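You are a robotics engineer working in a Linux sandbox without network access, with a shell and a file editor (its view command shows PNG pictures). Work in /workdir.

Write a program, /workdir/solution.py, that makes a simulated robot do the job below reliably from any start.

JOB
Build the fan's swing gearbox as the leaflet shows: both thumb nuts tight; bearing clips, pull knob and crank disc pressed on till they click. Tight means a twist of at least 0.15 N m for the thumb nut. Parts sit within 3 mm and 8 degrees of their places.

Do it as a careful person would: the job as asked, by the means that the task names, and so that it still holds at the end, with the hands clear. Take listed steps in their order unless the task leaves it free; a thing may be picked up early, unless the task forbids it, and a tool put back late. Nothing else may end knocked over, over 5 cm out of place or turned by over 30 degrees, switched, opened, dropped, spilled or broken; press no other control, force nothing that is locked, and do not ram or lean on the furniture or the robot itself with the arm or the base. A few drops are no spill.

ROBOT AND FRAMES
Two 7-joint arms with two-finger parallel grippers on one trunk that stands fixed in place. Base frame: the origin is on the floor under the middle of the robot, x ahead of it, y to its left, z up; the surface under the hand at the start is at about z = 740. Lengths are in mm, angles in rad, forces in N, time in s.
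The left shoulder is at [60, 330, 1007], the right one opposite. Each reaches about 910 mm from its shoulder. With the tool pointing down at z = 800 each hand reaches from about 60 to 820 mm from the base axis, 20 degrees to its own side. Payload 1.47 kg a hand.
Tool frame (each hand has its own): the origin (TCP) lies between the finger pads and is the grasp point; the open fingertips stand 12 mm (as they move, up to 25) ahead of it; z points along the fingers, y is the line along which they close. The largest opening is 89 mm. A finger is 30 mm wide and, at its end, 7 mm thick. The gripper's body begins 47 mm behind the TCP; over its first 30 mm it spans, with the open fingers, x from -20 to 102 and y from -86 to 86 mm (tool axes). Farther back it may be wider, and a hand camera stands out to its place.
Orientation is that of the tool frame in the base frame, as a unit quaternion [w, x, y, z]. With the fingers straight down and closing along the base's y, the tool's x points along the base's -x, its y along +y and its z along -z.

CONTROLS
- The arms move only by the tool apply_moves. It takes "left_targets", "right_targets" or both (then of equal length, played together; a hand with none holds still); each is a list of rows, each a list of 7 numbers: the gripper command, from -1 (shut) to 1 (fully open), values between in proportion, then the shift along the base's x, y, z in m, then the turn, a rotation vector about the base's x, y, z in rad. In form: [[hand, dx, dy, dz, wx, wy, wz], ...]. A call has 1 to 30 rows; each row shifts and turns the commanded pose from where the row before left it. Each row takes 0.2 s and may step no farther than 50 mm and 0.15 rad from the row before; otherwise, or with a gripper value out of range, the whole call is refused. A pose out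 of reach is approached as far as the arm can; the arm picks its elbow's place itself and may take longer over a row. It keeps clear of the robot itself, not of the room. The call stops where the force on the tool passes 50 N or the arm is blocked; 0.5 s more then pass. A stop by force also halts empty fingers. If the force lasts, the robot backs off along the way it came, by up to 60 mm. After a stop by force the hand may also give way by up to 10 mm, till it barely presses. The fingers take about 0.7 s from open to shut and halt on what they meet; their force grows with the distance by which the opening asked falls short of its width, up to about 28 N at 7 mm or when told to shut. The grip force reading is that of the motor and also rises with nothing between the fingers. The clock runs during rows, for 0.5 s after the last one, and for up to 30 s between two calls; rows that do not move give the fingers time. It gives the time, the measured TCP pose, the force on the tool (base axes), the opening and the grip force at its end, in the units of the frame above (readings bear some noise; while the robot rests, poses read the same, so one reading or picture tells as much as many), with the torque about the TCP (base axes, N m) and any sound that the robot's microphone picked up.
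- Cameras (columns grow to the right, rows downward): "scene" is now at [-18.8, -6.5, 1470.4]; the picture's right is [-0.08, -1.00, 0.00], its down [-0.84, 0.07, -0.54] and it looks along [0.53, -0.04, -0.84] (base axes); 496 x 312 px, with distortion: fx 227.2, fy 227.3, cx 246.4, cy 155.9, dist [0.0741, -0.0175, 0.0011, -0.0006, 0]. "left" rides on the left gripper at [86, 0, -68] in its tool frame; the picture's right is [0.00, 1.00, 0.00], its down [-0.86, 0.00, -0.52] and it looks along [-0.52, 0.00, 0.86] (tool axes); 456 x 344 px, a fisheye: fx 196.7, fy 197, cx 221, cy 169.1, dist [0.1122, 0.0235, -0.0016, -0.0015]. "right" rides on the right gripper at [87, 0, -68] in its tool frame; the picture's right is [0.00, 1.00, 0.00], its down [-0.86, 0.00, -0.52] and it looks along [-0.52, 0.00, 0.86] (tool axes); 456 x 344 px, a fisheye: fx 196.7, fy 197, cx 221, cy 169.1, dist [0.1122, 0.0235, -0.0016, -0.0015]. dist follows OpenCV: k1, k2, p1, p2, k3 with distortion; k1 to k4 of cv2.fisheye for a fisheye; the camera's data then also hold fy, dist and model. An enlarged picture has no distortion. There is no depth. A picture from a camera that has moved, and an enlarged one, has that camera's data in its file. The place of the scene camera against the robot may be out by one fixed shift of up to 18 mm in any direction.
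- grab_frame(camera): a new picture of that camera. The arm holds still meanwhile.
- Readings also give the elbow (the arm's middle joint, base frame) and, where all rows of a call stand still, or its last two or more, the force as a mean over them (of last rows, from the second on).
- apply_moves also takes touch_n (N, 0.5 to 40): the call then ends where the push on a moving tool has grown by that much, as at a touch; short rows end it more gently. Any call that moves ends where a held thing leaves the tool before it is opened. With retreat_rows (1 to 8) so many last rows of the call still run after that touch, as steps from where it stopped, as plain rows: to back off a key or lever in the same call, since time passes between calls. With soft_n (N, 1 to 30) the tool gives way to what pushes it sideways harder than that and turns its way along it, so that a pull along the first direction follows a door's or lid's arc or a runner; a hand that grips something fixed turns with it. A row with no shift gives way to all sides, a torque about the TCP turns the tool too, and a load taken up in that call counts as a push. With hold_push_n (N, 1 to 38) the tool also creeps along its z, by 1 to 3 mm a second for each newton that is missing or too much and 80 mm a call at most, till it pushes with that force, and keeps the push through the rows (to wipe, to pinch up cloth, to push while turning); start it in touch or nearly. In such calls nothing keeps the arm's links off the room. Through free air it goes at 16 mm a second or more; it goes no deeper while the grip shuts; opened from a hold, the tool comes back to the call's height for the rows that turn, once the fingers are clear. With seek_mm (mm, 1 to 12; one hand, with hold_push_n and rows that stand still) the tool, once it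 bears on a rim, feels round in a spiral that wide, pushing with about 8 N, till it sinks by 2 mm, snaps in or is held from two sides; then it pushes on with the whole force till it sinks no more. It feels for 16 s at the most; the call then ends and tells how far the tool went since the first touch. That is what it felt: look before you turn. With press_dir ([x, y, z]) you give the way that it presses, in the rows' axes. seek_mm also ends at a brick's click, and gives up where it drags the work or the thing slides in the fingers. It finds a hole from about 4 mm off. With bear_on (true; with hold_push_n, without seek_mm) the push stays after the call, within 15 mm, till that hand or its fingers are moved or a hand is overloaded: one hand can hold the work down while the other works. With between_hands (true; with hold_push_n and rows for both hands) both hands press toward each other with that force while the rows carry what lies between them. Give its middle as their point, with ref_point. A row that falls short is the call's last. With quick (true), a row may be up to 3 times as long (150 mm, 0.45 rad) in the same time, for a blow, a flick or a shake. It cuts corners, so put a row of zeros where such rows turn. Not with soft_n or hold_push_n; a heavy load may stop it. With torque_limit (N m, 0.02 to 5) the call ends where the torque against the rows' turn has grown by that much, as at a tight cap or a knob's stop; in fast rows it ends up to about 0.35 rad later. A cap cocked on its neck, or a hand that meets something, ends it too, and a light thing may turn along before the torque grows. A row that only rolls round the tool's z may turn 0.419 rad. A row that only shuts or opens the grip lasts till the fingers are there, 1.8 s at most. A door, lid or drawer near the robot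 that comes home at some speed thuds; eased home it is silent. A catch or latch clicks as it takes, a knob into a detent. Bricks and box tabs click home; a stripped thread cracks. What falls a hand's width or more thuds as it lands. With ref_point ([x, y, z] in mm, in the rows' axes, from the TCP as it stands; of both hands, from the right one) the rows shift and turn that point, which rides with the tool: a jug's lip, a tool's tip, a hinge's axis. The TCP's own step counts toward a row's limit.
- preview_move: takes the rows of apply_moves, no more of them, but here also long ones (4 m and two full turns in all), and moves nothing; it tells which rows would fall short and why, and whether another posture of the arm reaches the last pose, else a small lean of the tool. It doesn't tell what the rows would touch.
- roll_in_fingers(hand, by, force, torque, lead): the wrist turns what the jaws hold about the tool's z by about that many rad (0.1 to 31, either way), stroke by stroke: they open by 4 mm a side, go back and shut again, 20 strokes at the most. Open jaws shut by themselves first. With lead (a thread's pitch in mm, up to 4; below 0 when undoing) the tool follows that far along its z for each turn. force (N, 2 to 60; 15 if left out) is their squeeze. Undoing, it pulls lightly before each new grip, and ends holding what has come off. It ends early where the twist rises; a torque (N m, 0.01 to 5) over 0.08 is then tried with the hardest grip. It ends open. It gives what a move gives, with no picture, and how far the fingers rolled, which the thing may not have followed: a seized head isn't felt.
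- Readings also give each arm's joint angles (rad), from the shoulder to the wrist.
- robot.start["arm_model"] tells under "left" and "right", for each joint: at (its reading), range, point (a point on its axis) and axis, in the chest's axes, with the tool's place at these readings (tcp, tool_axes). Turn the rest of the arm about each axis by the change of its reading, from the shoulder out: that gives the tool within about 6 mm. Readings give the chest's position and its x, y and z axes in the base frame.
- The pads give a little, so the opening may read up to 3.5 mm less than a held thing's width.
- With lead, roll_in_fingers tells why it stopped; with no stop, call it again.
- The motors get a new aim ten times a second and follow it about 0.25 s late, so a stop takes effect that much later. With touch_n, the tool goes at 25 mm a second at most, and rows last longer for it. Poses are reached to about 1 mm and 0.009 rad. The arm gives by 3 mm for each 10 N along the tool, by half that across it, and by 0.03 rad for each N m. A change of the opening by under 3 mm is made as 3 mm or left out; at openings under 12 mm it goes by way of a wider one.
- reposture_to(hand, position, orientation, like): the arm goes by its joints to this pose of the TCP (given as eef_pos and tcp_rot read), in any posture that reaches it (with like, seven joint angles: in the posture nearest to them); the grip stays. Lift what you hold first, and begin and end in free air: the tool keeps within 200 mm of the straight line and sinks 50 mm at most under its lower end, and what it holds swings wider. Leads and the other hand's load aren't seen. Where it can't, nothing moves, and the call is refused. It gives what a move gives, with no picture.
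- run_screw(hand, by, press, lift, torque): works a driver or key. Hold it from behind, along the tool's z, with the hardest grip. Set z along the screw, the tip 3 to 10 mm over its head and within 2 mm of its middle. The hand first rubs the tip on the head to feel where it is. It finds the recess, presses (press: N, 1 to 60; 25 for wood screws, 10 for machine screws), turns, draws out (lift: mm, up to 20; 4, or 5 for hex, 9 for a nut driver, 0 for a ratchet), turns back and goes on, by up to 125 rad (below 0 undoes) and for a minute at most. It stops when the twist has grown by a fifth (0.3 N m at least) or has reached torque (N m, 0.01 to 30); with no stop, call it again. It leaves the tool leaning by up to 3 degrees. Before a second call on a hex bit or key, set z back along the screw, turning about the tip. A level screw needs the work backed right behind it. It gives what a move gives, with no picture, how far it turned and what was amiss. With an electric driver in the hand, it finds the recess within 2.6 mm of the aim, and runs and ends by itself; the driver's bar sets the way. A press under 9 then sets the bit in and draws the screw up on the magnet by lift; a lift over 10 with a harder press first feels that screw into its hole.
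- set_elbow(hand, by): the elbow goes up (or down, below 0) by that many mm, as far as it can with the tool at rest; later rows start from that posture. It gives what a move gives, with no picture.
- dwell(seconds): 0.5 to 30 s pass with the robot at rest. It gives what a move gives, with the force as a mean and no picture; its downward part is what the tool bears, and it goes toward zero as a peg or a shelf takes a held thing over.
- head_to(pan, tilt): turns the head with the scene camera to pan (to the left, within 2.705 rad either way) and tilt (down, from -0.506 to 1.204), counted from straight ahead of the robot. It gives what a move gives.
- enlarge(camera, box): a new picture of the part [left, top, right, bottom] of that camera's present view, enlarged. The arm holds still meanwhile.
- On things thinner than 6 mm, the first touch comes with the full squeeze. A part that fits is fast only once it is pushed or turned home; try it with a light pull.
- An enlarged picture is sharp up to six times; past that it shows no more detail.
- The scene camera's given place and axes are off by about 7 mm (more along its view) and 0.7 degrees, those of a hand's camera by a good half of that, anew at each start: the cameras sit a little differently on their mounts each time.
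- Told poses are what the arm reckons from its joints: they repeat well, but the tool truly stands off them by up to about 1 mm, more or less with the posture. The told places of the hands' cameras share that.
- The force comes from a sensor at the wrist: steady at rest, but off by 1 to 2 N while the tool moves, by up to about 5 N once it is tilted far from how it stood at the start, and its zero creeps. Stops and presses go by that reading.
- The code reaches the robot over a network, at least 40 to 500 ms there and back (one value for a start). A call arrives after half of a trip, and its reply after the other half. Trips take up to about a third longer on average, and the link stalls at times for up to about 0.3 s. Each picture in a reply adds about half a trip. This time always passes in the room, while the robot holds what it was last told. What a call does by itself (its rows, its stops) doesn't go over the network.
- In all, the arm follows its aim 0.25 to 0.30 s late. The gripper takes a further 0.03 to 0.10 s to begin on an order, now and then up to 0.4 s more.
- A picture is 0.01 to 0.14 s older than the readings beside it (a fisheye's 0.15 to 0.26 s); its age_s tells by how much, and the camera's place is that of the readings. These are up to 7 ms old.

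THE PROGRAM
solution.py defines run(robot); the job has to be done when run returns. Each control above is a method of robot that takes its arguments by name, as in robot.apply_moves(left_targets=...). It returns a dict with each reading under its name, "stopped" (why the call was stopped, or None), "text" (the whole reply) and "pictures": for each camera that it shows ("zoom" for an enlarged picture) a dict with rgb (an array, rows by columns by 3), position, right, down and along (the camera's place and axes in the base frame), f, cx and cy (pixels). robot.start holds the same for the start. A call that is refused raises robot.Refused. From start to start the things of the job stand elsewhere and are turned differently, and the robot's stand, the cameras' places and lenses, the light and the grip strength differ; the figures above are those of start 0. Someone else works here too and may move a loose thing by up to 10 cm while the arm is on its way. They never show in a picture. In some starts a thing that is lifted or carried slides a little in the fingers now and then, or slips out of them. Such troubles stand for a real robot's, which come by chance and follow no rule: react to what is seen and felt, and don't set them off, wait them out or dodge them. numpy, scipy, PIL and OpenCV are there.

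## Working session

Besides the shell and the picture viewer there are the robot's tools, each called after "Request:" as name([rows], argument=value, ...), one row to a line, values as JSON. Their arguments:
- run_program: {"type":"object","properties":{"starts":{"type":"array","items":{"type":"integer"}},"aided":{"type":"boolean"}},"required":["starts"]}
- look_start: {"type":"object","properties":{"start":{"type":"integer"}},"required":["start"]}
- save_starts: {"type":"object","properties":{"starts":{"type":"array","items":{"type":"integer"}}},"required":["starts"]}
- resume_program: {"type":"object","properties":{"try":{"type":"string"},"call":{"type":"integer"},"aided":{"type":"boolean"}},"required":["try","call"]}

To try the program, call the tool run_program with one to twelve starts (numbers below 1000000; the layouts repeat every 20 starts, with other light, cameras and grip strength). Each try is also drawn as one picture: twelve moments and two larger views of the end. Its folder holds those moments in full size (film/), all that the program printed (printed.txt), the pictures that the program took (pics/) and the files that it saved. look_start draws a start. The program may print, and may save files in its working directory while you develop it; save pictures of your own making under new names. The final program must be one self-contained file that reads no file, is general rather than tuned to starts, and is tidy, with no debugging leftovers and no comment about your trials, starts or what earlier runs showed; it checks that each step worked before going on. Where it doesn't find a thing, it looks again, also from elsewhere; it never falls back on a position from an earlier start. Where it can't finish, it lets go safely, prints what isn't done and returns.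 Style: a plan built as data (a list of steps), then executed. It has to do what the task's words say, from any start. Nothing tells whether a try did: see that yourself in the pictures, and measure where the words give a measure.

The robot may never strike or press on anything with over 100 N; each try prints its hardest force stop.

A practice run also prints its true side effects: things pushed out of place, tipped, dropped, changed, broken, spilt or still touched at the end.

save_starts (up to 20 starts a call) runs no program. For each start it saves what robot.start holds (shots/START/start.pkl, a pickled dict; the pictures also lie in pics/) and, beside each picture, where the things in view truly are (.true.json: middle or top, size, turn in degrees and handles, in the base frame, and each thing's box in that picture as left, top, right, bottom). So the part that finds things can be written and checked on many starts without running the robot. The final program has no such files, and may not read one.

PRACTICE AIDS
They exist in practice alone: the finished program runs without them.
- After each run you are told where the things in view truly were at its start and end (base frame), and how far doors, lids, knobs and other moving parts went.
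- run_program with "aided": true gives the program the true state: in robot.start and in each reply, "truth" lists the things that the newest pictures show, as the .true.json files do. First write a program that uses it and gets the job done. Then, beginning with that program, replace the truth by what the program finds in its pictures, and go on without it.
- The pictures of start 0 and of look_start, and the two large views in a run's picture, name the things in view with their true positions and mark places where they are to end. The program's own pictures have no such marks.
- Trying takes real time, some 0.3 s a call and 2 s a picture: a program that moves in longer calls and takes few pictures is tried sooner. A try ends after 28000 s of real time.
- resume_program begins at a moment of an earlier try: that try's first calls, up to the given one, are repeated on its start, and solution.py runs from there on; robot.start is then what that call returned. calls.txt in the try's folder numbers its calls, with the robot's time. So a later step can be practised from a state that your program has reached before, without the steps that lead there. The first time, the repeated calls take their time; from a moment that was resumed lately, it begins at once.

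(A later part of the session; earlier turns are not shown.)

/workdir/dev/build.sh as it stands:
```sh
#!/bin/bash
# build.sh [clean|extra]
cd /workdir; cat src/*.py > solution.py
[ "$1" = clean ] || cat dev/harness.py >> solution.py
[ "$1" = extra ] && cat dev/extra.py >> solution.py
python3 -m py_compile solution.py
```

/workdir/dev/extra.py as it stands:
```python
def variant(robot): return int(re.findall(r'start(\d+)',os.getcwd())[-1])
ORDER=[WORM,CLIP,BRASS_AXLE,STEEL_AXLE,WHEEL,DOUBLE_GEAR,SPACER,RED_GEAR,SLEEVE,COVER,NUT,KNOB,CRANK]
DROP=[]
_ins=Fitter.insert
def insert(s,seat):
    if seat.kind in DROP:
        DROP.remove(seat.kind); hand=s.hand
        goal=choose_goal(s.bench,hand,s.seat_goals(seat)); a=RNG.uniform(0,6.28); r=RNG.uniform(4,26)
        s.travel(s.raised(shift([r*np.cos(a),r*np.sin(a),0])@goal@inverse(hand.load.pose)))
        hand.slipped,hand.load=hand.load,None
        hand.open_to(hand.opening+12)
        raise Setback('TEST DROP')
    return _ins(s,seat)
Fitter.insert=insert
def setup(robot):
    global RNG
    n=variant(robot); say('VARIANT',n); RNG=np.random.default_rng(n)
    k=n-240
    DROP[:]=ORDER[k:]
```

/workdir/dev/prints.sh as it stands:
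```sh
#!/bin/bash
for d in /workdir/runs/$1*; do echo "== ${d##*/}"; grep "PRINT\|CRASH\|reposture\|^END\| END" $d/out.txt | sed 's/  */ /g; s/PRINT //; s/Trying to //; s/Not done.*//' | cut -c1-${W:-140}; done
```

```bash
cd /workdir && awk 'length>120' src/*.py; cp -r src bak/src_046; dev/build.sh
```

```text
(no output)
```

Request:
run_program(starts=[303,304,332,333,334,315,316,317,318,319,320,321], aided=true)

```text
start 303: the program ran to its end; ended at 2366 s after 1066 calls; force stops 0; side effects: none; picture: runs/046_start303/film.png
truly, at the start (base frame, mm): steel worm middle [468.0, 38.0, 753.0], turned -139.0 degrees; long steel axle middle [662.0, 259.0, 775.0], turned -90.0 degrees; long steel axle middle [662.0, 215.0, 775.0], turned -90.0 degrees; white worm wheel middle [715.0, 29.0, 756.0], turned 140.0 degrees; yellow double gear middle [514.0, -100.0, 760.0], turned 36.0 degrees; gear spacer middle [614.0, 375.0, 756.0], turned -88.0 degrees; large red gear middle [452.0, -145.0, 757.0], turned -90.0 degrees; clutch sleeve middle [683.0, -36.0, 752.0], turned -146.0 degrees; gear cover middle [609.0, -305.0, 761.0], turned -98.0 degrees; bearing clip middle [414.0, 244.0, 752.0], turned 16.0 degrees; bearing clip middle [554.0, 338.0, 752.0], turned 74.0 degrees; thumb nut middle [515.0, -373.0, 754.0], turned 131.0 degrees; thumb nut middle [390.0, -326.0, 754.0], turned -156.0 degrees; pull knob middle [518.0, -42.0, 758.0], turned 75.0 degrees; crank disc middle [403.0, -103.0, 757.0], turned 3.0 degrees; blue work board middle [552.0, 0.0, 750.0], turned -90.0 degrees
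truly, at the end (base frame, mm): steel worm middle [589.0, 44.0, 762.0], turned 89.0 degrees; long steel axle middle [588.0, -28.0, 777.0], turned -128.0 degrees; white worm wheel middle [589.0, 23.0, 766.0], turned 119.0 degrees; yellow double gear middle [589.0, -1.0, 770.0], turned 129.0 degrees; gear spacer middle [588.0, -28.0, 766.0], turned 150.0 degrees; large red gear middle [588.0, -28.0, 779.0], turned -165.0 degrees; gear cover middle [589.0, -3.0, 776.0], turned 89.0 degrees; bearing clip middle [608.0, 44.0, 768.0], turned -91.0 degrees; bearing clip middle [570.0, 44.0, 768.0], turned -90.0 degrees; thumb nut middle [587.0, -73.0, 795.0], turned -40.0 degrees; thumb nut middle [589.0, 68.0, 795.0], turned 39.0 degrees; pull knob middle [589.0, 23.0, 804.0], turned -72.0 degrees; crank disc middle [588.0, -28.0, 798.0], turned -91.0 degrees; white plug middle [643.0, 575.0, 746.0], turned 90.0 degrees; red plug middle [643.0, 533.0, 746.0], turned 90.0 degrees; purple plug middle [643.0, 491.0, 746.0], turned 90.0 degrees

start 304: the program ran to its end; ended at 2139 s after 993 calls; force stops 0; side effects: none; picture: runs/046_start304/film.png
truly, at the start (base frame, mm): steel worm middle [660.0, 331.0, 753.0], turned 58.0 degrees; long steel axle middle [612.0, 259.0, 775.0], turned -90.0 degrees; short brass axle middle [612.0, 171.0, 765.0], turned -90.0 degrees; long steel axle middle [612.0, 215.0, 775.0], turned -90.0 degrees; white worm wheel middle [312.0, 233.0, 752.0], turned -6.0 degrees; yellow double gear middle [428.0, -32.0, 760.0], turned -84.0 degrees; gear spacer middle [367.0, 328.0, 756.0], turned 147.0 degrees; large red gear middle [402.0, -145.0, 757.0], turned -90.0 degrees; clutch sleeve middle [671.0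, -125.0, 752.0], turned -87.0 degrees; gear cover middle [561.0, -321.0, 761.0], turned 84.0 degrees; bearing clip middle [592.0, 325.0, 752.0], turned 149.0 degrees; bearing clip middle [362.0, 147.0, 752.0], turned -84.0 degrees; thumb nut middle [609.0, -12.0, 754.0], turned -139.0 degrees; thumb nut middle [338.0, -124.0, 754.0], turned 28.0 degrees; pull knob middle [673.0, -84.0, 758.0], turned -57.0 degrees; crank disc middle [486.0, -334.0, 757.0], turned -155.0 degrees
truly, at the end (base frame, mm): steel worm middle [540.0, 44.0, 762.0], turned -93.0 degrees; long steel axle middle [537.0, -28.0, 777.0], turned 38.0 degrees; white worm wheel middle [539.0, 23.0, 766.0], turned 83.0 degrees; yellow double gear middle [538.0, -1.0, 770.0], turned 4.0 degrees; gear spacer middle [537.0, -28.0, 766.0], turned -167.0 degrees; large red gear middle [537.0, -28.0, 779.0], turned 130.0 degrees; clutch sleeve middle [539.0, 23.0, 779.0], turned -93.0 degrees; gear cover middle [539.0, -3.0, 776.0], turned -93.0 degrees; bearing clip middle [521.0, 45.0, 768.0], turned 87.0 degrees; bearing clip middle [559.0, 43.0, 768.0], turned -93.0 degrees; thumb nut middle [541.0, 68.0, 795.0], turned -30.0 degrees; thumb nut middle [534.0, -73.0, 795.0], turned -32.0 degrees; pull knob middle [539.0, 23.0, 804.0], turned 99.0 degrees; crank disc middle [537.0, -28.0, 798.0], turned -94.0 degrees; white plug middle [593.0, 575.0, 746.0], turned 90.0 degrees; red plug middle [593.0, 533.0, 746.0], turned 90.0 degrees

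start 332: the program ran to its end; ended at 2009 s after 990 calls; force stops 0; side effects: none; picture: runs/046_start332/film.png
truly, at the start (base frame, mm): steel worm middle [346.0, 89.0, 753.0], turned 3.0 degrees; long steel axle middle [612.0, 309.0, 775.0], turned -90.0 degrees; long steel axle middle [612.0, 265.0, 775.0], turned -90.0 degrees; white worm wheel middle [661.0, 300.0, 756.0], turned -168.0 degrees; yellow double gear middle [452.0, 384.0, 760.0], turned -89.0 degrees; gear spacer middle [361.0, 301.0, 756.0], turned 72.0 degrees; large red gear middle [402.0, -95.0, 757.0], turned -90.0 degrees; clutch sleeve middle [350.0, -177.0, 752.0], turned -17.0 degrees; gear cover middle [616.0, -151.0, 761.0], turned 16.0 degrees; bearing clip middle [409.0, -42.0, 752.0], turned 166.0 degrees; bearing clip middle [445.0, 149.0, 752.0], turned 88.0 degrees; thumb nut middle [536.0, -283.0, 754.0], turned 22.0 degrees; thumb nut middle [449.0, 25.0, 754.0], turned -106.0 degrees; pull knob middle [599.0, 52.0, 758.0], turned -32.0 degrees; crank disc middle [427.0, -209.0, 757.0], turned 78.0 degrees; blue work board middle [502.0, 50.0, 750.0], turned -90.0 degrees
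truly, at the end (base frame, mm): steel worm middle [536.0, 96.0, 762.0], turned -92.0 degrees; long steel axle middle [535.0, 24.0, 777.0], turned 90.0 degrees; white worm wheel middle [537.0, 75.0, 766.0], turned -64.0 degrees; yellow double gear middle [536.0, 51.0, 770.0], turned 149.0 degrees; gear spacer middle [535.0, 24.0, 766.0], turned 165.0 degrees; large red gear middle [535.0, 24.0, 779.0], turned -48.0 degrees; clutch sleeve middle [537.0, 75.0, 779.0], turned 108.0 degrees; gear cover middle [535.0, 49.0, 776.0], turned 88.0 degrees; bearing clip middle [518.0, 96.0, 768.0], turned 89.0 degrees; bearing clip middle [556.0, 95.0, 768.0], turned -92.0 degrees; thumb nut middle [534.0, -22.0, 795.0], turned -132.0 degrees; thumb nut middle [538.0, 120.0, 795.0], turned 91.0 degrees; pull knob middle [537.0, 75.0, 804.0], turned -51.0 degrees; crank disc middle [535.0, 24.0, 798.0], turned -93.0 degrees; purple plug middle [593.0, 541.0, 746.0], turned 90.0 degrees; red plug middle [593.0, 583.0, 746.0], turned 90.0 degrees

start 333: the program ran to its end; ended at 2387 s after 1129 calls; force stops 0; side effects: none; picture: runs/046_start333/film.png
truly, at the start (base frame, mm): steel worm middle [577.0, 382.0, 753.0], turned 52.0 degrees; long steel axle middle [662.0, 259.0, 775.0], turned -90.0 degrees; long steel axle middle [662.0, 215.0, 775.0], turned -90.0 degrees; white worm wheel middle [448.0, 356.0, 756.0], turned -95.0 degrees; yellow double gear middle [517.0, -7.0, 760.0], turned 123.0 degrees; gear spacer middle [383.0, 191.0, 756.0], turned 114.0 degrees; large red gear middle [452.0, -145.0, 757.0], turned -90.0 degrees; clutch sleeve middle [694.0, -27.0, 752.0], turned -36.0 degrees; gear cover middle [577.0, -304.0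, 761.0], turned 47.0 degrees; bearing clip middle [651.0, 344.0, 752.0], turned 74.0 degrees; bearing clip middle [600.0, 116.0, 752.0], turned -116.0 degrees; thumb nut middle [466.0, 75.0, 754.0], turned 65.0 degrees; thumb nut middle [726.0, -232.0, 754.0], turned -137.0 degrees; pull knob middle [354.0, -106.0, 755.0], turned 164.0 degrees; crank disc middle [505.0, -174.0, 757.0], turned -67.0 degrees; blue work board middle [552.0, 0.0, 750.0], turned -90.0 degrees
truly, at the end (base frame, mm): steel worm middle [589.0, 48.0, 762.0], turned 89.0 degrees; long steel axle middle [588.0, -24.0, 777.0], turned -148.0 degrees; long steel axle middle [588.0, 27.0, 777.0], turned -119.0 degrees; white worm wheel middle [588.0, 27.0, 766.0], turned 143.0 degrees; yellow double gear middle [588.0, 4.0, 770.0], turned 167.0 degrees; gear spacer middle [588.0, -23.0, 766.0], turned 23.0 degrees; large red gear middle [588.0, -23.0, 779.0], turned 20.0 degrees; clutch sleeve middle [588.0, 27.0, 779.0], turned 77.0 degrees; gear cover middle [588.0, 2.0, 776.0], turned -90.0 degrees; bearing clip middle [569.0, 49.0, 768.0], turned 89.0 degrees; bearing clip middle [607.0, 48.0, 768.0], turned 89.0 degrees; thumb nut middle [589.0, 73.0, 795.0], turned 56.0 degrees; thumb nut middle [587.0, -69.0, 795.0], turned 79.0 degrees; pull knob middle [588.0, 28.0, 804.0], turned -125.0 degrees; crank disc middle [588.0, -23.0, 798.0], turned -90.0 degrees; white plug middle [643.0, 575.0, 746.0], turned 90.0 degrees

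start 334: the program ran to its end; ended at 1972 s after 978 calls; force stops 0; side effects: none; picture: runs/046_start334/film.png
truly, at the start (base frame, mm): steel worm middle [360.0, -4.0, 753.0], turned 109.0 degrees; long steel axle middle [612.0, 259.0, 775.0], turned -90.0 degrees; short brass axle middle [612.0, 171.0, 765.0], turned -90.0 degrees; long steel axle middle [612.0, 215.0, 775.0], turned -90.0 degrees; white worm wheel middle [456.0, 80.0, 756.0], turned -60.0 degrees; yellow double gear middle [441.0, -28.0, 760.0], turned 180.0 degrees; gear spacer middle [636.0, 22.0, 756.0], turned 69.0 degrees; large red gear middle [402.0, -145.0, 757.0], turned -90.0 degrees; clutch sleeve middle [454.0, -313.0, 752.0], turned 36.0 degrees; gear cover middle [603.0, -147.0, 761.0], turned 168.0 degrees; bearing clip middle [313.0, 231.0, 746.0], turned -47.0 degrees; bearing clip middle [449.0, 150.0, 752.0], turned -23.0 degrees; thumb nut middle [336.0, -186.0, 754.0], turned 118.0 degrees; thumb nut middle [353.0, 78.0, 754.0], turned 71.0 degrees; pull knob middle [469.0, -183.0, 758.0], turned -100.0 degrees; crank disc middle [377.0, -337.0, 757.0], turned -8.0 degrees
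truly, at the end (base frame, mm): steel worm middle [538.0, 45.0, 762.0], turned -90.0 degrees; long steel axle middle [538.0, -27.0, 777.0], turned -90.0 degrees; long steel axle middle [537.0, 24.0, 777.0], turned 45.0 degrees; white worm wheel middle [537.0, 24.0, 766.0], turned 46.0 degrees; yellow double gear middle [538.0, 0.0, 770.0], turned -142.0 degrees; gear spacer middle [538.0, -27.0, 766.0], turned -93.0 degrees; large red gear middle [538.0, -27.0, 779.0], turned 175.0 degrees; clutch sleeve middle [537.0, 24.0, 779.0], turned -31.0 degrees; gear cover middle [537.0, -2.0, 776.0], turned -89.0 degrees; bearing clip middle [518.0, 45.0, 768.0], turned 90.0 degrees; bearing clip middle [556.0, 45.0, 768.0], turned -89.0 degrees; thumb nut middle [538.0, -73.0, 795.0], turned 64.0 degrees; thumb nut middle [537.0, 69.0, 795.0], turned -30.0 degrees; pull knob middle [537.0, 24.0, 804.0], turned -49.0 degrees; crank disc middle [538.0, -27.0, 798.0], turned -89.0 degrees; white plug middle [593.0, 575.0, 746.0], turned 90.0 degrees

start 315: the program ran to its end; ended at 2724 s after 1209 calls; force stops 0; side effects: none; picture: runs/046_start315/film.png
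truly, at the start (base frame, mm): steel worm middle [417.0, 92.0, 753.0], turned -71.0 degrees; long steel axle middle [562.0, 259.0, 775.0], turned -90.0 degrees; short brass axle middle [562.0, 171.0, 765.0], turned -90.0 degrees; long steel axle middle [562.0, 215.0, 775.0], turned -90.0 degrees; white worm wheel middle [616.0, 170.0, 756.0], turned 177.0 degrees; yellow double gear middle [450.0, 176.0, 760.0], turned -153.0 degrees; gear spacer middle [624.0, 52.0, 756.0], turned 122.0 degrees; large red gear middle [352.0, -145.0, 757.0], turned -90.0 degrees; gear cover middle [488.0, -323.0, 761.0], turned 58.0 degrees; bearing clip middle [499.0, 401.0, 746.0], turned 175.0 degrees; bearing clip middle [617.0, 122.0, 752.0], turned 43.0 degrees; thumb nut middle [513.0, -195.0, 754.0], turned -20.0 degrees; thumb nut middle [597.0, -256.0, 754.0], turned 125.0 degrees; pull knob middle [310.0, -349.0, 758.0], turned -3.0 degrees; crank disc middle [575.0, -97.0, 757.0], turned 82.0 degrees; gear case middle [487.0, 0.0, 774.0], turned -90.0 degrees
truly, at the end (base frame, mm): steel worm middle [487.0, 47.0, 762.0], turned -91.0 degrees; long steel axle middle [487.0, -25.0, 777.0], turned 86.0 degrees; white worm wheel middle [487.0, 26.0, 766.0], turned -23.0 degrees; yellow double gear middle [487.0, 2.0, 770.0], turned -37.0 degrees; gear spacer middle [487.0, -25.0, 766.0], turned 117.0 degrees; large red gear middle [487.0, -25.0, 779.0], turned 137.0 degrees; gear cover middle [487.0, 0.0, 776.0], turned 89.0 degrees; bearing clip middle [468.0, 47.0, 768.0], turned 89.0 degrees; bearing clip middle [506.0, 47.0, 768.0], turned -91.0 degrees; thumb nut middle [488.0, 71.0, 795.0], turned 57.0 degrees; thumb nut middle [486.0, -71.0, 795.0], turned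 144.0 degrees; pull knob middle [487.0, 26.0, 804.0], turned -35.0 degrees; crank disc middle [487.0, -25.0, 798.0], turned -90.0 degrees; white plug middle [543.0, 575.0, 746.0], turned 90.0 degrees; red plug middle [543.0, 533.0, 746.0], turned 90.0 degrees; purple plug middle [543.0, 491.0, 746.0], turned 90.0 degrees

start 316: the program ran to its end; ended at 2209 s after 1133 calls; force stops 0; side effects: none; picture: runs/046_start316/film.png
truly, at the start (base frame, mm): steel worm middle [658.0, -31.0, 753.0], turned -107.0 degrees; long steel axle middle [612.0, 309.0, 775.0], turned -90.0 degrees; long steel axle middle [612.0, 265.0, 775.0], turned -90.0 degrees; white worm wheel middle [490.0, 421.0, 756.0], turned -40.0 degrees; yellow double gear middle [356.0, 261.0, 760.0], turned -30.0 degrees; gear spacer middle [392.0, 89.0, 756.0], turned 102.0 degrees; large red gear middle [402.0, -95.0, 757.0], turned -90.0 degrees; clutch sleeve middle [459.0, -337.0, 752.0], turned 125.0 degrees; gear cover middle [556.0, -142.0, 761.0], turned 88.0 degrees; bearing clip middle [690.0, 248.0, 744.0], turned -64.0 degrees; bearing clip middle [466.0, 298.0, 752.0], turned 17.0 degrees; thumb nut middle [450.0, 87.0, 754.0], turned 151.0 degrees; thumb nut middle [665.0, -154.0, 754.0], turned 146.0 degrees; pull knob middle [309.0, -105.0, 750.0], turned 148.0 degrees; crank disc middle [321.0, -290.0, 755.0], turned -48.0 degrees; gear case middle [537.0, 50.0, 774.0], turned -90.0 degrees
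truly, at the end (base frame, mm): steel worm middle [537.0, 94.0, 762.0], turned 90.0 degrees; long steel axle middle [536.0, 22.0, 777.0], turned -102.0 degrees; long steel axle middle [536.0, 73.0, 777.0], turned 48.0 degrees; white worm wheel middle [537.0, 73.0, 766.0], turned 161.0 degrees; yellow double gear middle [537.0, 49.0, 770.0], turned 69.0 degrees; gear spacer middle [536.0, 22.0, 766.0], turned 12.0 degrees; large red gear middle [536.0, 22.0, 779.0], turned -32.0 degrees; clutch sleeve middle [537.0, 73.0, 779.0], turned 27.0 degrees; gear cover middle [537.0, 47.0, 776.0], turned -90.0 degrees; bearing clip middle [518.0, 94.0, 768.0], turned 90.0 degrees; bearing clip middle [556.0, 94.0, 768.0], turned -90.0 degrees; thumb nut middle [537.0, 118.0, 795.0], turned -91.0 degrees; thumb nut middle [536.0, -24.0, 795.0], turned 125.0 degrees; pull knob middle [537.0, 73.0, 804.0], turned -98.0 degrees; crank disc middle [536.0, 22.0, 798.0], turned -91.0 degrees; purple plug middle [593.0, 541.0, 746.0], turned 90.0 degrees

start 317: the program ran to its end; ended at 2278 s after 1105 calls; force stops 0; side effects: none; picture: runs/046_start317/film.png
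truly, at the start (base frame, mm): steel worm middle [380.0, 36.0, 753.0], turned -112.0 degrees; long steel axle middle [612.0, 159.0, 775.0], turned -90.0 degrees; long steel axle middle [612.0, 115.0, 775.0], turned -90.0 degrees; white worm wheel middle [481.0, 203.0, 756.0], turned -105.0 degrees; yellow double gear middle [444.0, -123.0, 760.0], turned 30.0 degrees; gear spacer middle [311.0, 95.0, 746.0], turned -87.0 degrees; large red gear middle [402.0, -245.0, 757.0], turned -90.0 degrees; clutch sleeve middle [510.0, -277.0, 752.0], turned 170.0 degrees; gear cover middle [622.0, -298.0, 761.0], turned -18.0 degrees; bearing clip middle [574.0, 218.0, 752.0], turned -52.0 degrees; bearing clip middle [411.0, 203.0, 752.0], turned -109.0 degrees; thumb nut middle [366.0, -437.0, 754.0], turned -4.0 degrees; thumb nut middle [560.0, -207.0, 754.0], turned 12.0 degrees; pull knob middle [695.0, -207.0, 750.0], turned -30.0 degrees; crank disc middle [633.0, -196.0, 757.0], turned 118.0 degrees; blue work board middle [502.0, -100.0, 750.0], turned -90.0 degrees
truly, at the end (base frame, mm): steel worm middle [533.0, -58.0, 762.0], turned 89.0 degrees; long steel axle middle [533.0, -130.0, 777.0], turned 83.0 degrees; long steel axle middle [533.0, -79.0, 777.0], turned 94.0 degrees; white worm wheel middle [533.0, -79.0, 766.0], turned 119.0 degrees; yellow double gear middle [533.0, -103.0, 770.0], turned -161.0 degrees; gear spacer middle [533.0, -130.0, 766.0], turned -163.0 degrees; large red gear middle [533.0, -130.0, 779.0], turned -43.0 degrees; clutch sleeve middle [533.0, -79.0, 779.0], turned 2.0 degrees; gear cover middle [534.0, -105.0, 776.0], turned 90.0 degrees; bearing clip middle [553.0, -58.0, 768.0], turned -90.0 degrees; bearing clip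 middle [515.0, -58.0, 768.0], turned 90.0 degrees; thumb nut middle [533.0, -176.0, 795.0], turned -104.0 degrees; thumb nut middle [534.0, -34.0, 795.0], turned -30.0 degrees; pull knob middle [533.0, -79.0, 804.0], turned -11.0 degrees; crank disc middle [533.0, -130.0, 798.0], turned -91.0 degrees; white plug middle [593.0, 475.0, 746.0], turned 90.0 degrees

start 318: the program ran to its end; ended at 2004 s after 1054 calls; force stops 0; side effects: none; picture: runs/046_start318/film.png
truly, at the start (base frame, mm): steel worm middle [637.0, 303.0, 753.0], turned 13.0 degrees; long steel axle middle [612.0, 259.0, 775.0], turned -90.0 degrees; short brass axle middle [612.0, 171.0, 765.0], turned -90.0 degrees; long steel axle middle [612.0, 215.0, 775.0], turned -90.0 degrees; white worm wheel middle [407.0, 350.0, 756.0], turned -67.0 degrees; yellow double gear middle [620.0, 26.0, 760.0], turned -68.0 degrees; gear spacer middle [334.0, 280.0, 756.0], turned -59.0 degrees; large red gear middle [402.0, -145.0, 757.0], turned -90.0 degrees; clutch sleeve middle [662.0, -274.0, 752.0], turned -39.0 degrees; gear cover middle [425.0, 3.0, 761.0], turned -109.0 degrees; bearing clip middle [528.0, 343.0, 752.0], turned -88.0 degrees; bearing clip middle [315.0, 243.0, 744.0], turned 33.0 degrees; thumb nut middle [637.0, -239.0, 754.0], turned 89.0 degrees; thumb nut middle [313.0, -236.0, 746.0], turned 45.0 degrees; pull knob middle [572.0, -275.0, 758.0], turned 1.0 degrees; crank disc middle [444.0, -356.0, 757.0], turned 164.0 degrees
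truly, at the end (base frame, mm): steel worm middle [539.0, 49.0, 762.0], turned 89.0 degrees; long steel axle middle [538.0, -23.0, 777.0], turned -25.0 degrees; white worm wheel middle [538.0, 28.0, 766.0], turned -102.0 degrees; yellow double gear middle [538.0, 4.0, 770.0], turned 21.0 degrees; gear spacer middle [538.0, -23.0, 766.0], turned 165.0 degrees; large red gear middle [538.0, -23.0, 779.0], turned 87.0 degrees; clutch sleeve middle [538.0, 28.0, 779.0], turned 85.0 degrees; gear cover middle [538.0, 2.0, 776.0], turned 89.0 degrees; bearing clip middle [557.0, 49.0, 768.0], turned 90.0 degrees; bearing clip middle [519.0, 49.0, 768.0], turned 89.0 degrees; thumb nut middle [539.0, 73.0, 795.0], turned 81.0 degrees; thumb nut middle [537.0, -69.0, 795.0], turned 154.0 degrees; pull knob middle [538.0, 28.0, 804.0], turned -71.0 degrees; crank disc middle [537.0, -23.0, 798.0], turned -91.0 degrees; white plug middle [593.0, 575.0, 746.0], turned 90.0 degrees; red plug middle [593.0, 533.0, 746.0], turned 90.0 degrees

start 319: the program ran to its end; ended at 4371 s after 1715 calls; force stops 0; side effects: none; picture: runs/046_start319/film.png
truly, at the start (base frame, mm): steel worm middle [507.0, 22.0, 753.0], turned 109.0 degrees; long steel axle middle [712.0, 259.0, 775.0], turned -90.0 degrees; long steel axle middle [712.0, 215.0, 775.0], turned -90.0 degrees; white worm wheel middle [499.0, 350.0, 756.0], turned -164.0 degrees; yellow double gear middle [452.0, 116.0, 760.0], turned 65.0 degrees; gear spacer middle [582.0, 193.0, 756.0], turned 173.0 degrees; large red gear middle [502.0, -145.0, 757.0], turned -90.0 degrees; clutch sleeve middle [453.0, -327.0, 752.0], turned -115.0 degrees; gear cover middle [765.0, -69.0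, 761.0], turned -100.0 degrees; bearing clip middle [646.0, 338.0, 752.0], turned -116.0 degrees; bearing clip middle [510.0, -37.0, 752.0], turned -49.0 degrees; thumb nut middle [413.0, -24.0, 746.0], turned 104.0 degrees; thumb nut middle [414.0, -208.0, 746.0], turned 7.0 degrees; pull knob middle [549.0, -234.0, 758.0], turned 0.0 degrees; crank disc middle [637.0, -154.0, 757.0], turned -44.0 degrees; blue work board middle [602.0, 0.0, 750.0], turned -90.0 degrees
truly, at the end (base frame, mm): steel worm middle [624.0, -14.0, 763.0], turned 95.0 degrees; long steel axle middle [712.0, 259.0, 775.0], turned -90.0 degrees; long steel axle middle [712.0, 215.0, 775.0], turned -90.0 degrees; white worm wheel middle [499.0, 350.0, 756.0], turned -164.0 degrees; yellow double gear middle [452.0, 116.0, 760.0], turned 65.0 degrees; gear spacer middle [582.0, 193.0, 756.0], turned 173.0 degrees; large red gear middle [502.0, -145.0, 757.0], turned -90.0 degrees; clutch sleeve middle [453.0, -327.0, 752.0], turned -115.0 degrees; gear cover middle [765.0, -69.0, 761.0], turned -100.0 degrees; bearing clip middle [646.0, 338.0, 752.0], turned -116.0 degrees; bearing clip middle [510.0, -37.0, 752.0], turned -49.0 degrees; thumb nut middle [413.0, -24.0, 746.0], turned 104.0 degrees; thumb nut middle [414.0, -208.0, 746.0], turned 7.0 degrees; pull knob middle [549.0, -232.0, 758.0], turned 90.0 degrees; crank disc middle [637.0, -154.0, 757.0], turned -44.0 degrees; white plug middle [693.0, 575.0, 746.0], turned 90.0 degrees

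start 320: the program ran to its end; ended at 2193 s after 949 calls; force stops 0; side effects: none; picture: runs/046_start320/film.png
truly, at the start (base frame, mm): steel worm middle [498.0, 210.0, 753.0], turned -137.0 degrees; long steel axle middle [562.0, 209.0, 775.0], turned -90.0 degrees; short brass axle middle [562.0, 121.0, 765.0], turned -90.0 degrees; long steel axle middle [562.0, 165.0, 775.0], turned -90.0 degrees; white worm wheel middle [298.0, -33.0, 756.0], turned 173.0 degrees; yellow double gear middle [418.0, 13.0, 760.0], turned 26.0 degrees; gear spacer middle [418.0, 80.0, 756.0], turned -167.0 degrees; large red gear middle [352.0, -195.0, 757.0], turned -90.0 degrees; clutch sleeve middle [271.0, 23.0, 749.0], turned -90.0 degrees; gear cover middle [464.0, -275.0, 761.0], turned -8.0 degrees; bearing clip middle [412.0, -119.0, 752.0], turned -126.0 degrees; bearing clip middle [513.0, 323.0, 752.0], turned -143.0 degrees; thumb nut middle [640.0, -142.0, 746.0], turned -89.0 degrees; thumb nut middle [552.0, -36.0, 754.0], turned 124.0 degrees; pull knob middle [324.0, -102.0, 758.0], turned -137.0 degrees; crank disc middle [571.0, -134.0, 757.0], turned -93.0 degrees
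truly, at the end (base frame, mm): steel worm middle [488.0, -3.0, 762.0], turned -91.0 degrees; long steel axle middle [486.0, -75.0, 777.0], turned 162.0 degrees; long steel axle middle [487.0, -24.0, 777.0], turned 171.0 degrees; white worm wheel middle [487.0, -24.0, 766.0], turned -164.0 degrees; yellow double gear middle [487.0, -48.0, 770.0], turned 160.0 degrees; gear spacer middle [486.0, -75.0, 766.0], turned 11.0 degrees; large red gear middle [486.0, -75.0, 779.0], turned 44.0 degrees; clutch sleeve middle [487.0, -24.0, 779.0], turned -5.0 degrees; gear cover middle [487.0, -50.0, 776.0], turned 89.0 degrees; bearing clip middle [507.0, -4.0, 768.0], turned -91.0 degrees; bearing clip middle [469.0, -3.0, 768.0], turned 89.0 degrees; thumb nut middle [485.0, -121.0, 795.0], turned 166.0 degrees; thumb nut middle [488.0, 21.0, 795.0], turned -159.0 degrees; pull knob middle [487.0, -24.0, 804.0], turned -36.0 degrees; crank disc middle [486.0, -75.0, 798.0], turned -92.0 degrees; white plug middle [543.0, 525.0, 746.0], turned 90.0 degrees

start 321: the program ran to its end; ended at 2347 s after 1004 calls; force stops 0; side effects: none; picture: runs/046_start321/film.png
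truly, at the start (base frame, mm): steel worm middle [446.0, 81.0, 753.0], turned -109.0 degrees; long steel axle middle [612.0, 309.0, 775.0], turned -90.0 degrees; short brass axle middle [612.0, 221.0, 765.0], turned -90.0 degrees; long steel axle middle [612.0, 265.0, 775.0], turned -90.0 degrees; white worm wheel middle [632.0, 32.0, 756.0], turned 45.0 degrees; yellow double gear middle [693.0, 166.0, 752.0], turned -18.0 degrees; gear spacer middle [432.0, 423.0, 756.0], turned -83.0 degrees; large red gear middle [402.0, -95.0, 757.0], turned -90.0 degrees; clutch sleeve middle [313.0, 16.0, 747.0], turned -85.0 degrees; gear cover middle [587.0, -175.0, 761.0], turned -90.0 degrees; bearing clip middle [668.0, 309.0, 752.0], turned 151.0 degrees; bearing clip middle [352.0, 201.0, 752.0], turned -146.0 degrees; thumb nut middle [644.0, -146.0, 754.0], turned 168.0 degrees; thumb nut middle [320.0, -289.0, 750.0], turned 69.0 degrees; pull knob middle [456.0, -211.0, 758.0], turned -102.0 degrees; crank disc middle [514.0, -98.0, 757.0], turned 89.0 degrees
truly, at the end (base frame, mm): steel worm middle [539.0, 93.0, 762.0], turned 90.0 degrees; long steel axle middle [539.0, 21.0, 777.0], turned 85.0 degrees; long steel axle middle [539.0, 72.0, 777.0], turned 55.0 degrees; white worm wheel middle [539.0, 72.0, 766.0], turned -45.0 degrees; yellow double gear middle [539.0, 49.0, 770.0], turned -119.0 degrees; gear spacer middle [539.0, 21.0, 766.0], turned 142.0 degrees; large red gear middle [539.0, 21.0, 779.0], turned -130.0 degrees; clutch sleeve middle [539.0, 72.0, 779.0], turned 68.0 degrees; gear cover middle [539.0, 47.0, 776.0], turned 90.0 degrees; bearing clip middle [520.0, 93.0, 768.0], turned -90.0 degrees; bearing clip middle [558.0, 93.0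, 768.0], turned -90.0 degrees; thumb nut middle [539.0, 118.0, 795.0], turned 153.0 degrees; thumb nut middle [539.0, -24.0, 795.0], turned 17.0 degrees; pull knob middle [539.0, 72.0, 804.0], turned -34.0 degrees; crank disc middle [539.0, 21.0, 798.0], turned -91.0 degrees; purple plug middle [593.0, 541.0, 746.0], turned 90.0 degrees
```

```bash
cd /workdir; dev/prints.sh 046 | grep -v "set_elbow\| then" | cut -c1-170; grep -c reposture runs/046*/out.txt | tr '\n' ' '
```

```text
== 046_start303
 480 c186 v63 lay the worm in its bearings: the steel worm is not where it was.
1256 c596 v165 put on the red gear: the large red gear is not where it was.
2240 c1002 v243 put on the crank disc: the crank disc slipped from the fingers.
2366 c1066 v257 END real 4107 cpu 325
== 046_start304
 506 c220 v72 put on the first bearing clip: the bearing clip slipped from the fingers.
1942 c890 v220 put on the pull knob: the pull knob slipped from the fingers.
2139 c993 v245 END real 3778 cpu 293
== 046_start315
 600 c251 v76 reposture_to left aim [ 380.3 279.5 1059.5] yaw -81 tilt 0 is [ 380.3 279.5 1059.5] yaw -81 tilt 0 [-0.73 -0.7 0.63 2.25 0.39 
 622 c260 v77 reposture_to left aim [ 380.2 279.5 1060.6] yaw -82 tilt 0 is [ 380.2 279.5 1060.6] yaw -82 tilt 0 [-2.15 0.68 2.54 2.24 -0.36
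1192 c549 v141 put on the double gear: the yellow double gear is not where it was.
1715 c792 v187 put on the cover: the gear cover does not go into its seat.
2724 c1209 v262 END real 4866 cpu 315
== 046_start316
 469 c230 v72 put on the first bearing clip: the fingers did not shut on the bearing clip.
 613 c312 v89 put on the second bearing clip: the bearing clip slipped from the fingers.
 704 c357 v100 put on the second bearing clip: the bearing clip slipped from the fingers.
1151 c622 v165 put on the double gear: the yellow double gear slipped from the fingers.
2209 c1133 v269 END real 3683 cpu 321
== 046_start317
 654 c303 v88 reposture_to left aim [ 380.2 279.7 1059.7] yaw 48 tilt -0 is [ 380.2 279.7 1059.7] yaw 48 tilt -0 [-2.32 0.62 2.65 2.25 -0.28
1047 c540 v143 put on the double gear: the yellow double gear slipped from the fingers.
1494 c766 v189 put on the cover: the gear cover does not go into its seat.
1497 c768 v189 make a fresh start: the gear cover slipped from the fingers.
2278 c1105 v256 END real 4257 cpu 331
== 046_start318
1512 c825 v205 put on the second thumb nut: the thumb nut slipped from the fingers.
2004 c1054 v253 END real 3411 cpu 277
== 046_start319
 213 c105 v35 look for the white worm wheel: a place is out of the cameras' reach.
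 334 c137 v43 look for the pull knob: a place is out of the cameras' reach.
 352 c141 v45 look for the pull knob: a place is out of the cameras' reach.
 374 c147 v47 look for the pull knob: a place is out of the cameras' reach.
 374 c147 v47 look for the pull knob: a place is out of the cameras' reach.
 497 c189 v61 look for the steel worm: a place is out of the cameras' reach.
 524 c199 v63 look for the steel worm: a place is out of the cameras' reach.
 549 c209 v65 look for the steel worm: a place is out of the cameras' reach.
 566 c217 v67 look for the steel worm: a place is out of the cameras' reach.
 730 c283 v92 look for the white worm wheel: a place is out of the cameras' reach.
 730 c283 v92 look for the white worm wheel: a place is out of the cameras' reach.
 730 c283 v92 look for the white worm wheel: a place is out of the cameras' reach.
 854 c312 v100 look for the pull knob: a place is out of the cameras' reach.
 879 c318 v102 look for the pull knob: a place is out of the cameras' reach.
 879 c318 v102 look for the pull knob: a place is out of the cameras' reach.
1015 c364 v120 look for the steel worm: a place is out of the cameras' reach.
1015 c364 v120 look for the steel worm: a place is out of the cameras' reach.
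1038 c371 v122 look for the steel worm: a place is out of the cameras' reach.
1277 c478 v161 look for the white worm wheel: a place is out of the cameras' reach.
1277 c478 v161 look for the white worm wheel: a place is out of the cameras' reach.
1277 c478 v161 look for the white worm wheel: a place is out of the cameras' reach.
1277 c478 v161 look for the white worm wheel: a place is out of the cameras' reach.
1400 c509 v169 look for the pull knob: a place is out of the cameras' reach.
1400 c509 v169 look for the pull knob: a place is out of the cameras' reach.
1400 c509 v169 look for the pull knob: a place is out of the cameras' reach.
1400 c509 v169 look for the pull knob: a place is out of the cameras' reach.
1555 c568 v187 look for the steel worm: a place is out of the cameras' reach.
1555 c568 v187 look for the steel worm: a place is out of the cameras' reach.
1555 c568 v187 look for the steel worm: a place is out of the cameras' reach.
1555 c568 v187 look for the steel worm: a place is out of the cameras' reach.
1555 c568 v187 look for the steel worm: a place is out of the cameras' reach.
1589 c580 v191 look for the gear spacer: a place is out of the cameras' reach.
1589 c580 v191 look for the gear spacer: a place is out of the cameras' reach.
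1628 c596 v194 lay the worm in its bearings: the steel worm is not where it was.
1651 c608 v197 look for the pull knob: a place is out of the cameras' reach.
1662 c612 v199 look for the steel worm: a place is out of the cameras' reach.
1686 c622 v202 look for the pull knob: a place is out of the cameras' reach.
1724 c636 v205 lay the worm in its bearings: something is in the way of the hand.
1732 c641 v206 look for the pull knob: a place is out of the cameras' reach.
1750 c649 v209 lay the worm in its bearings: the steel worm is not where it was.
1773 c661 v212 look for the pull knob: a place is out of the cameras' reach.
1784 c665 v214 look for the steel worm: a place is out of the cameras' reach.
1805 c673 v217 look for the pull knob: a place is out of the cameras' reach.
1813 c677 v219 look for the steel worm: a place is out of the cameras' reach.
1849 c687 v222 lay the worm in its bearings: something is in the way of the hand.
1866 c698 v225 look for the pull knob: a place is out of the cameras' reach.
1877 c702 v226 lay the worm in its bearings: the steel worm is not where it was.
1898 c712 v229 look for the pull knob: a place is out of the cameras' reach.
1908 c716 v231 look for the steel worm: a place is out of the cameras' reach.
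1928 c722 v234 look for the pull knob: a place is out of the cameras' reach.
1940 c730 v236 look for the steel worm: a place is out of the cameras' reach.
2080 c804 v261 look for the white worm wheel: a place is out of the cameras' reach.
2179 c830 v269 look for the white worm wheel: a place is out of the cameras' reach.
2179 c830 v269 look for the white worm wheel: a place is out of the cameras' reach.
2215 c839 v271 look for the pull knob: a place is out of the cameras' reach.
2254 c850 v275 look for the pull knob: a place is out of the cameras' reach.
2254 c850 v275 look for the pull knob: a place is out of the cameras' reach.
2282 c860 v277 look for the pull knob: a place is out of the cameras' reach.
2366 c898 v289 look for the steel worm: a place is out of the cameras' reach.
2366 c898 v289 look for the steel worm: a place is out of the cameras' reach.
2379 c902 v291 look for the steel worm: a place is out of the cameras' reach.
2396 c910 v293 look for the steel worm: a place is out of the cameras' reach.
2417 c915 v295 look for the gear spacer: a place is out of the cameras' reach.
2610 c1015 v328 look for the white worm wheel: a place is out of the cameras' reach.
2610 c1015 v328 look for the white worm wheel: a place is out of the cameras' reach.
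2799 c1077 v350 look for the steel worm: a place is out of the cameras' reach.
2799 c1077 v350 look for the steel worm: a place is out of the cameras' reach.
2914 c1129 v365 lay the worm in its bearings: the steel worm slipped from the fingers.
2918 c1132 v366 look for the steel worm: a place is out of the cameras' reach.
2932 c1138 v369 look for the steel worm: a place is out of the cameras' reach.
3053 c1203 v392 look for the white worm wheel: a place is out of the cameras' reach.
3053 c1203 v392 look for the white worm wheel: a place is out of the cameras' reach.
3053 c1203 v392 look for the white worm wheel: a place is out of the cameras' reach.
3109 c1217 v396 look for the white worm wheel: a place is out of the cameras' reach.
3138 c1224 v398 look for the pull knob: a place is out of the cameras' reach.
3164 c1232 v400 look for the pull knob: a place is out of the cameras' reach.
3164 c1232 v400 look for the pull knob: a place is out of the cameras' reach.
3191 c1242 v402 look for the pull knob: a place is out of the cameras' reach.
3284 c1280 v416 look for the steel worm: a place is out of the cameras' reach.
3284 c1280 v416 look for the steel worm: a place is out of the cameras' reach.
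3325 c1294 v420 look for the steel worm: a place is out of the cameras' reach.
3374 c1312 v426 look for the gear spacer: a place is out of the cameras' reach.
3563 c1409 v459 look for the white worm wheel: a place is out of the cameras' reach.
3563 c1409 v459 look for the white worm wheel: a place is out of the cameras' reach.
3590 c1417 v463 look for the white worm wheel: a place is out of the cameras' reach.
3590 c1417 v463 look for the white worm wheel: a place is out of the cameras' reach.
3656 c1438 v467 look for the pull knob: a place is out of the cameras' reach.
3656 c1438 v467 look for the pull knob: a place is out of the cameras' reach.
3656 c1438 v467 look for the pull knob: a place is out of the cameras' reach.
3727 c1460 v473 look for the pull knob: a place is out of the cameras' reach.
3820 c1506 v485 look for the steel worm: a place is out of the cameras' reach.
3820 c1506 v485 look for the steel worm: a place is out of the cameras' reach.
3820 c1506 v485 look for the steel worm: a place is out of the cameras' reach.
3820 c1506 v485 look for the steel worm: a place is out of the cameras' reach.
3883 c1528 v491 look for the gear spacer: a place is out of the cameras' reach.
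4090 c1620 v520 look for the white worm wheel: a place is out of the cameras' reach.
4090 c1620 v520 look for the white worm wheel: a place is out of the cameras' reach.
4090 c1620 v520 look for the white worm wheel: a place is out of the cameras' reach.
4159 c1636 v526 look for the pull knob: a place is out of the cameras' reach.
4159 c1636 v526 look for the pull knob: a place is out of the cameras' reach.
4159 c1636 v526 look for the pull knob: a place is out of the cameras' reach.
4286 c1686 v544 look for the steel worm: a place is out of the cameras' reach.
4315 c1698 v546 look for the steel worm: a place is out of the cameras' reach.
4327 c1702 v548 look for the steel worm: a place is out of the cameras' reach.
4327 c1702 v548 look for the steel worm: a place is out of the cameras' reach.
4362 c1714 v552 Stopped: the steel worm is nowhere in sight. 
4371 c1715 v552 END real 5027 cpu 1461
== 046_start320
2193 c949 v229 END real 3670 cpu 265
== 046_start321
2347 c1004 v243 END real 3925 cpu 294
== 046_start332
1523 c770 v198 put on the second thumb nut: the thumb nut slipped from the fingers.
2009 c990 v240 END real 3668 cpu 270
== 046_start333
 918 c447 v125 put in the second steel axle: the long steel axle slipped from the fingers.
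 970 c474 v136 put in the second steel axle: the long steel axle is not where it was.
1227 c620 v173 reposture_to left aim [ 380. 280.8 1059.5] yaw 57 tilt 0 is [ 380. 280.8 1059.5] yaw 57 tilt 0 [-2.12 0.7 2.52 2.25 -0.38 1.5
2387 c1129 v270 END real 3994 cpu 321
== 046_start334
1972 c978 v241 END real 3453 cpu 297
runs/046_start303/out.txt:0 runs/046_start304/out.txt:0 runs/046_start315/out.txt:2 runs/046_start316/out.txt:0 runs/046_start317/out.txt:1 runs/046_start318/out.txt:0 runs/046_start319/out.txt:0 runs/046_start320/out.txt:0 runs/046_start321/out.txt:0 runs/046_start332/out.txt:0 runs/046_start333/out.txt:1 runs/046_start334/out.txt:0 
```

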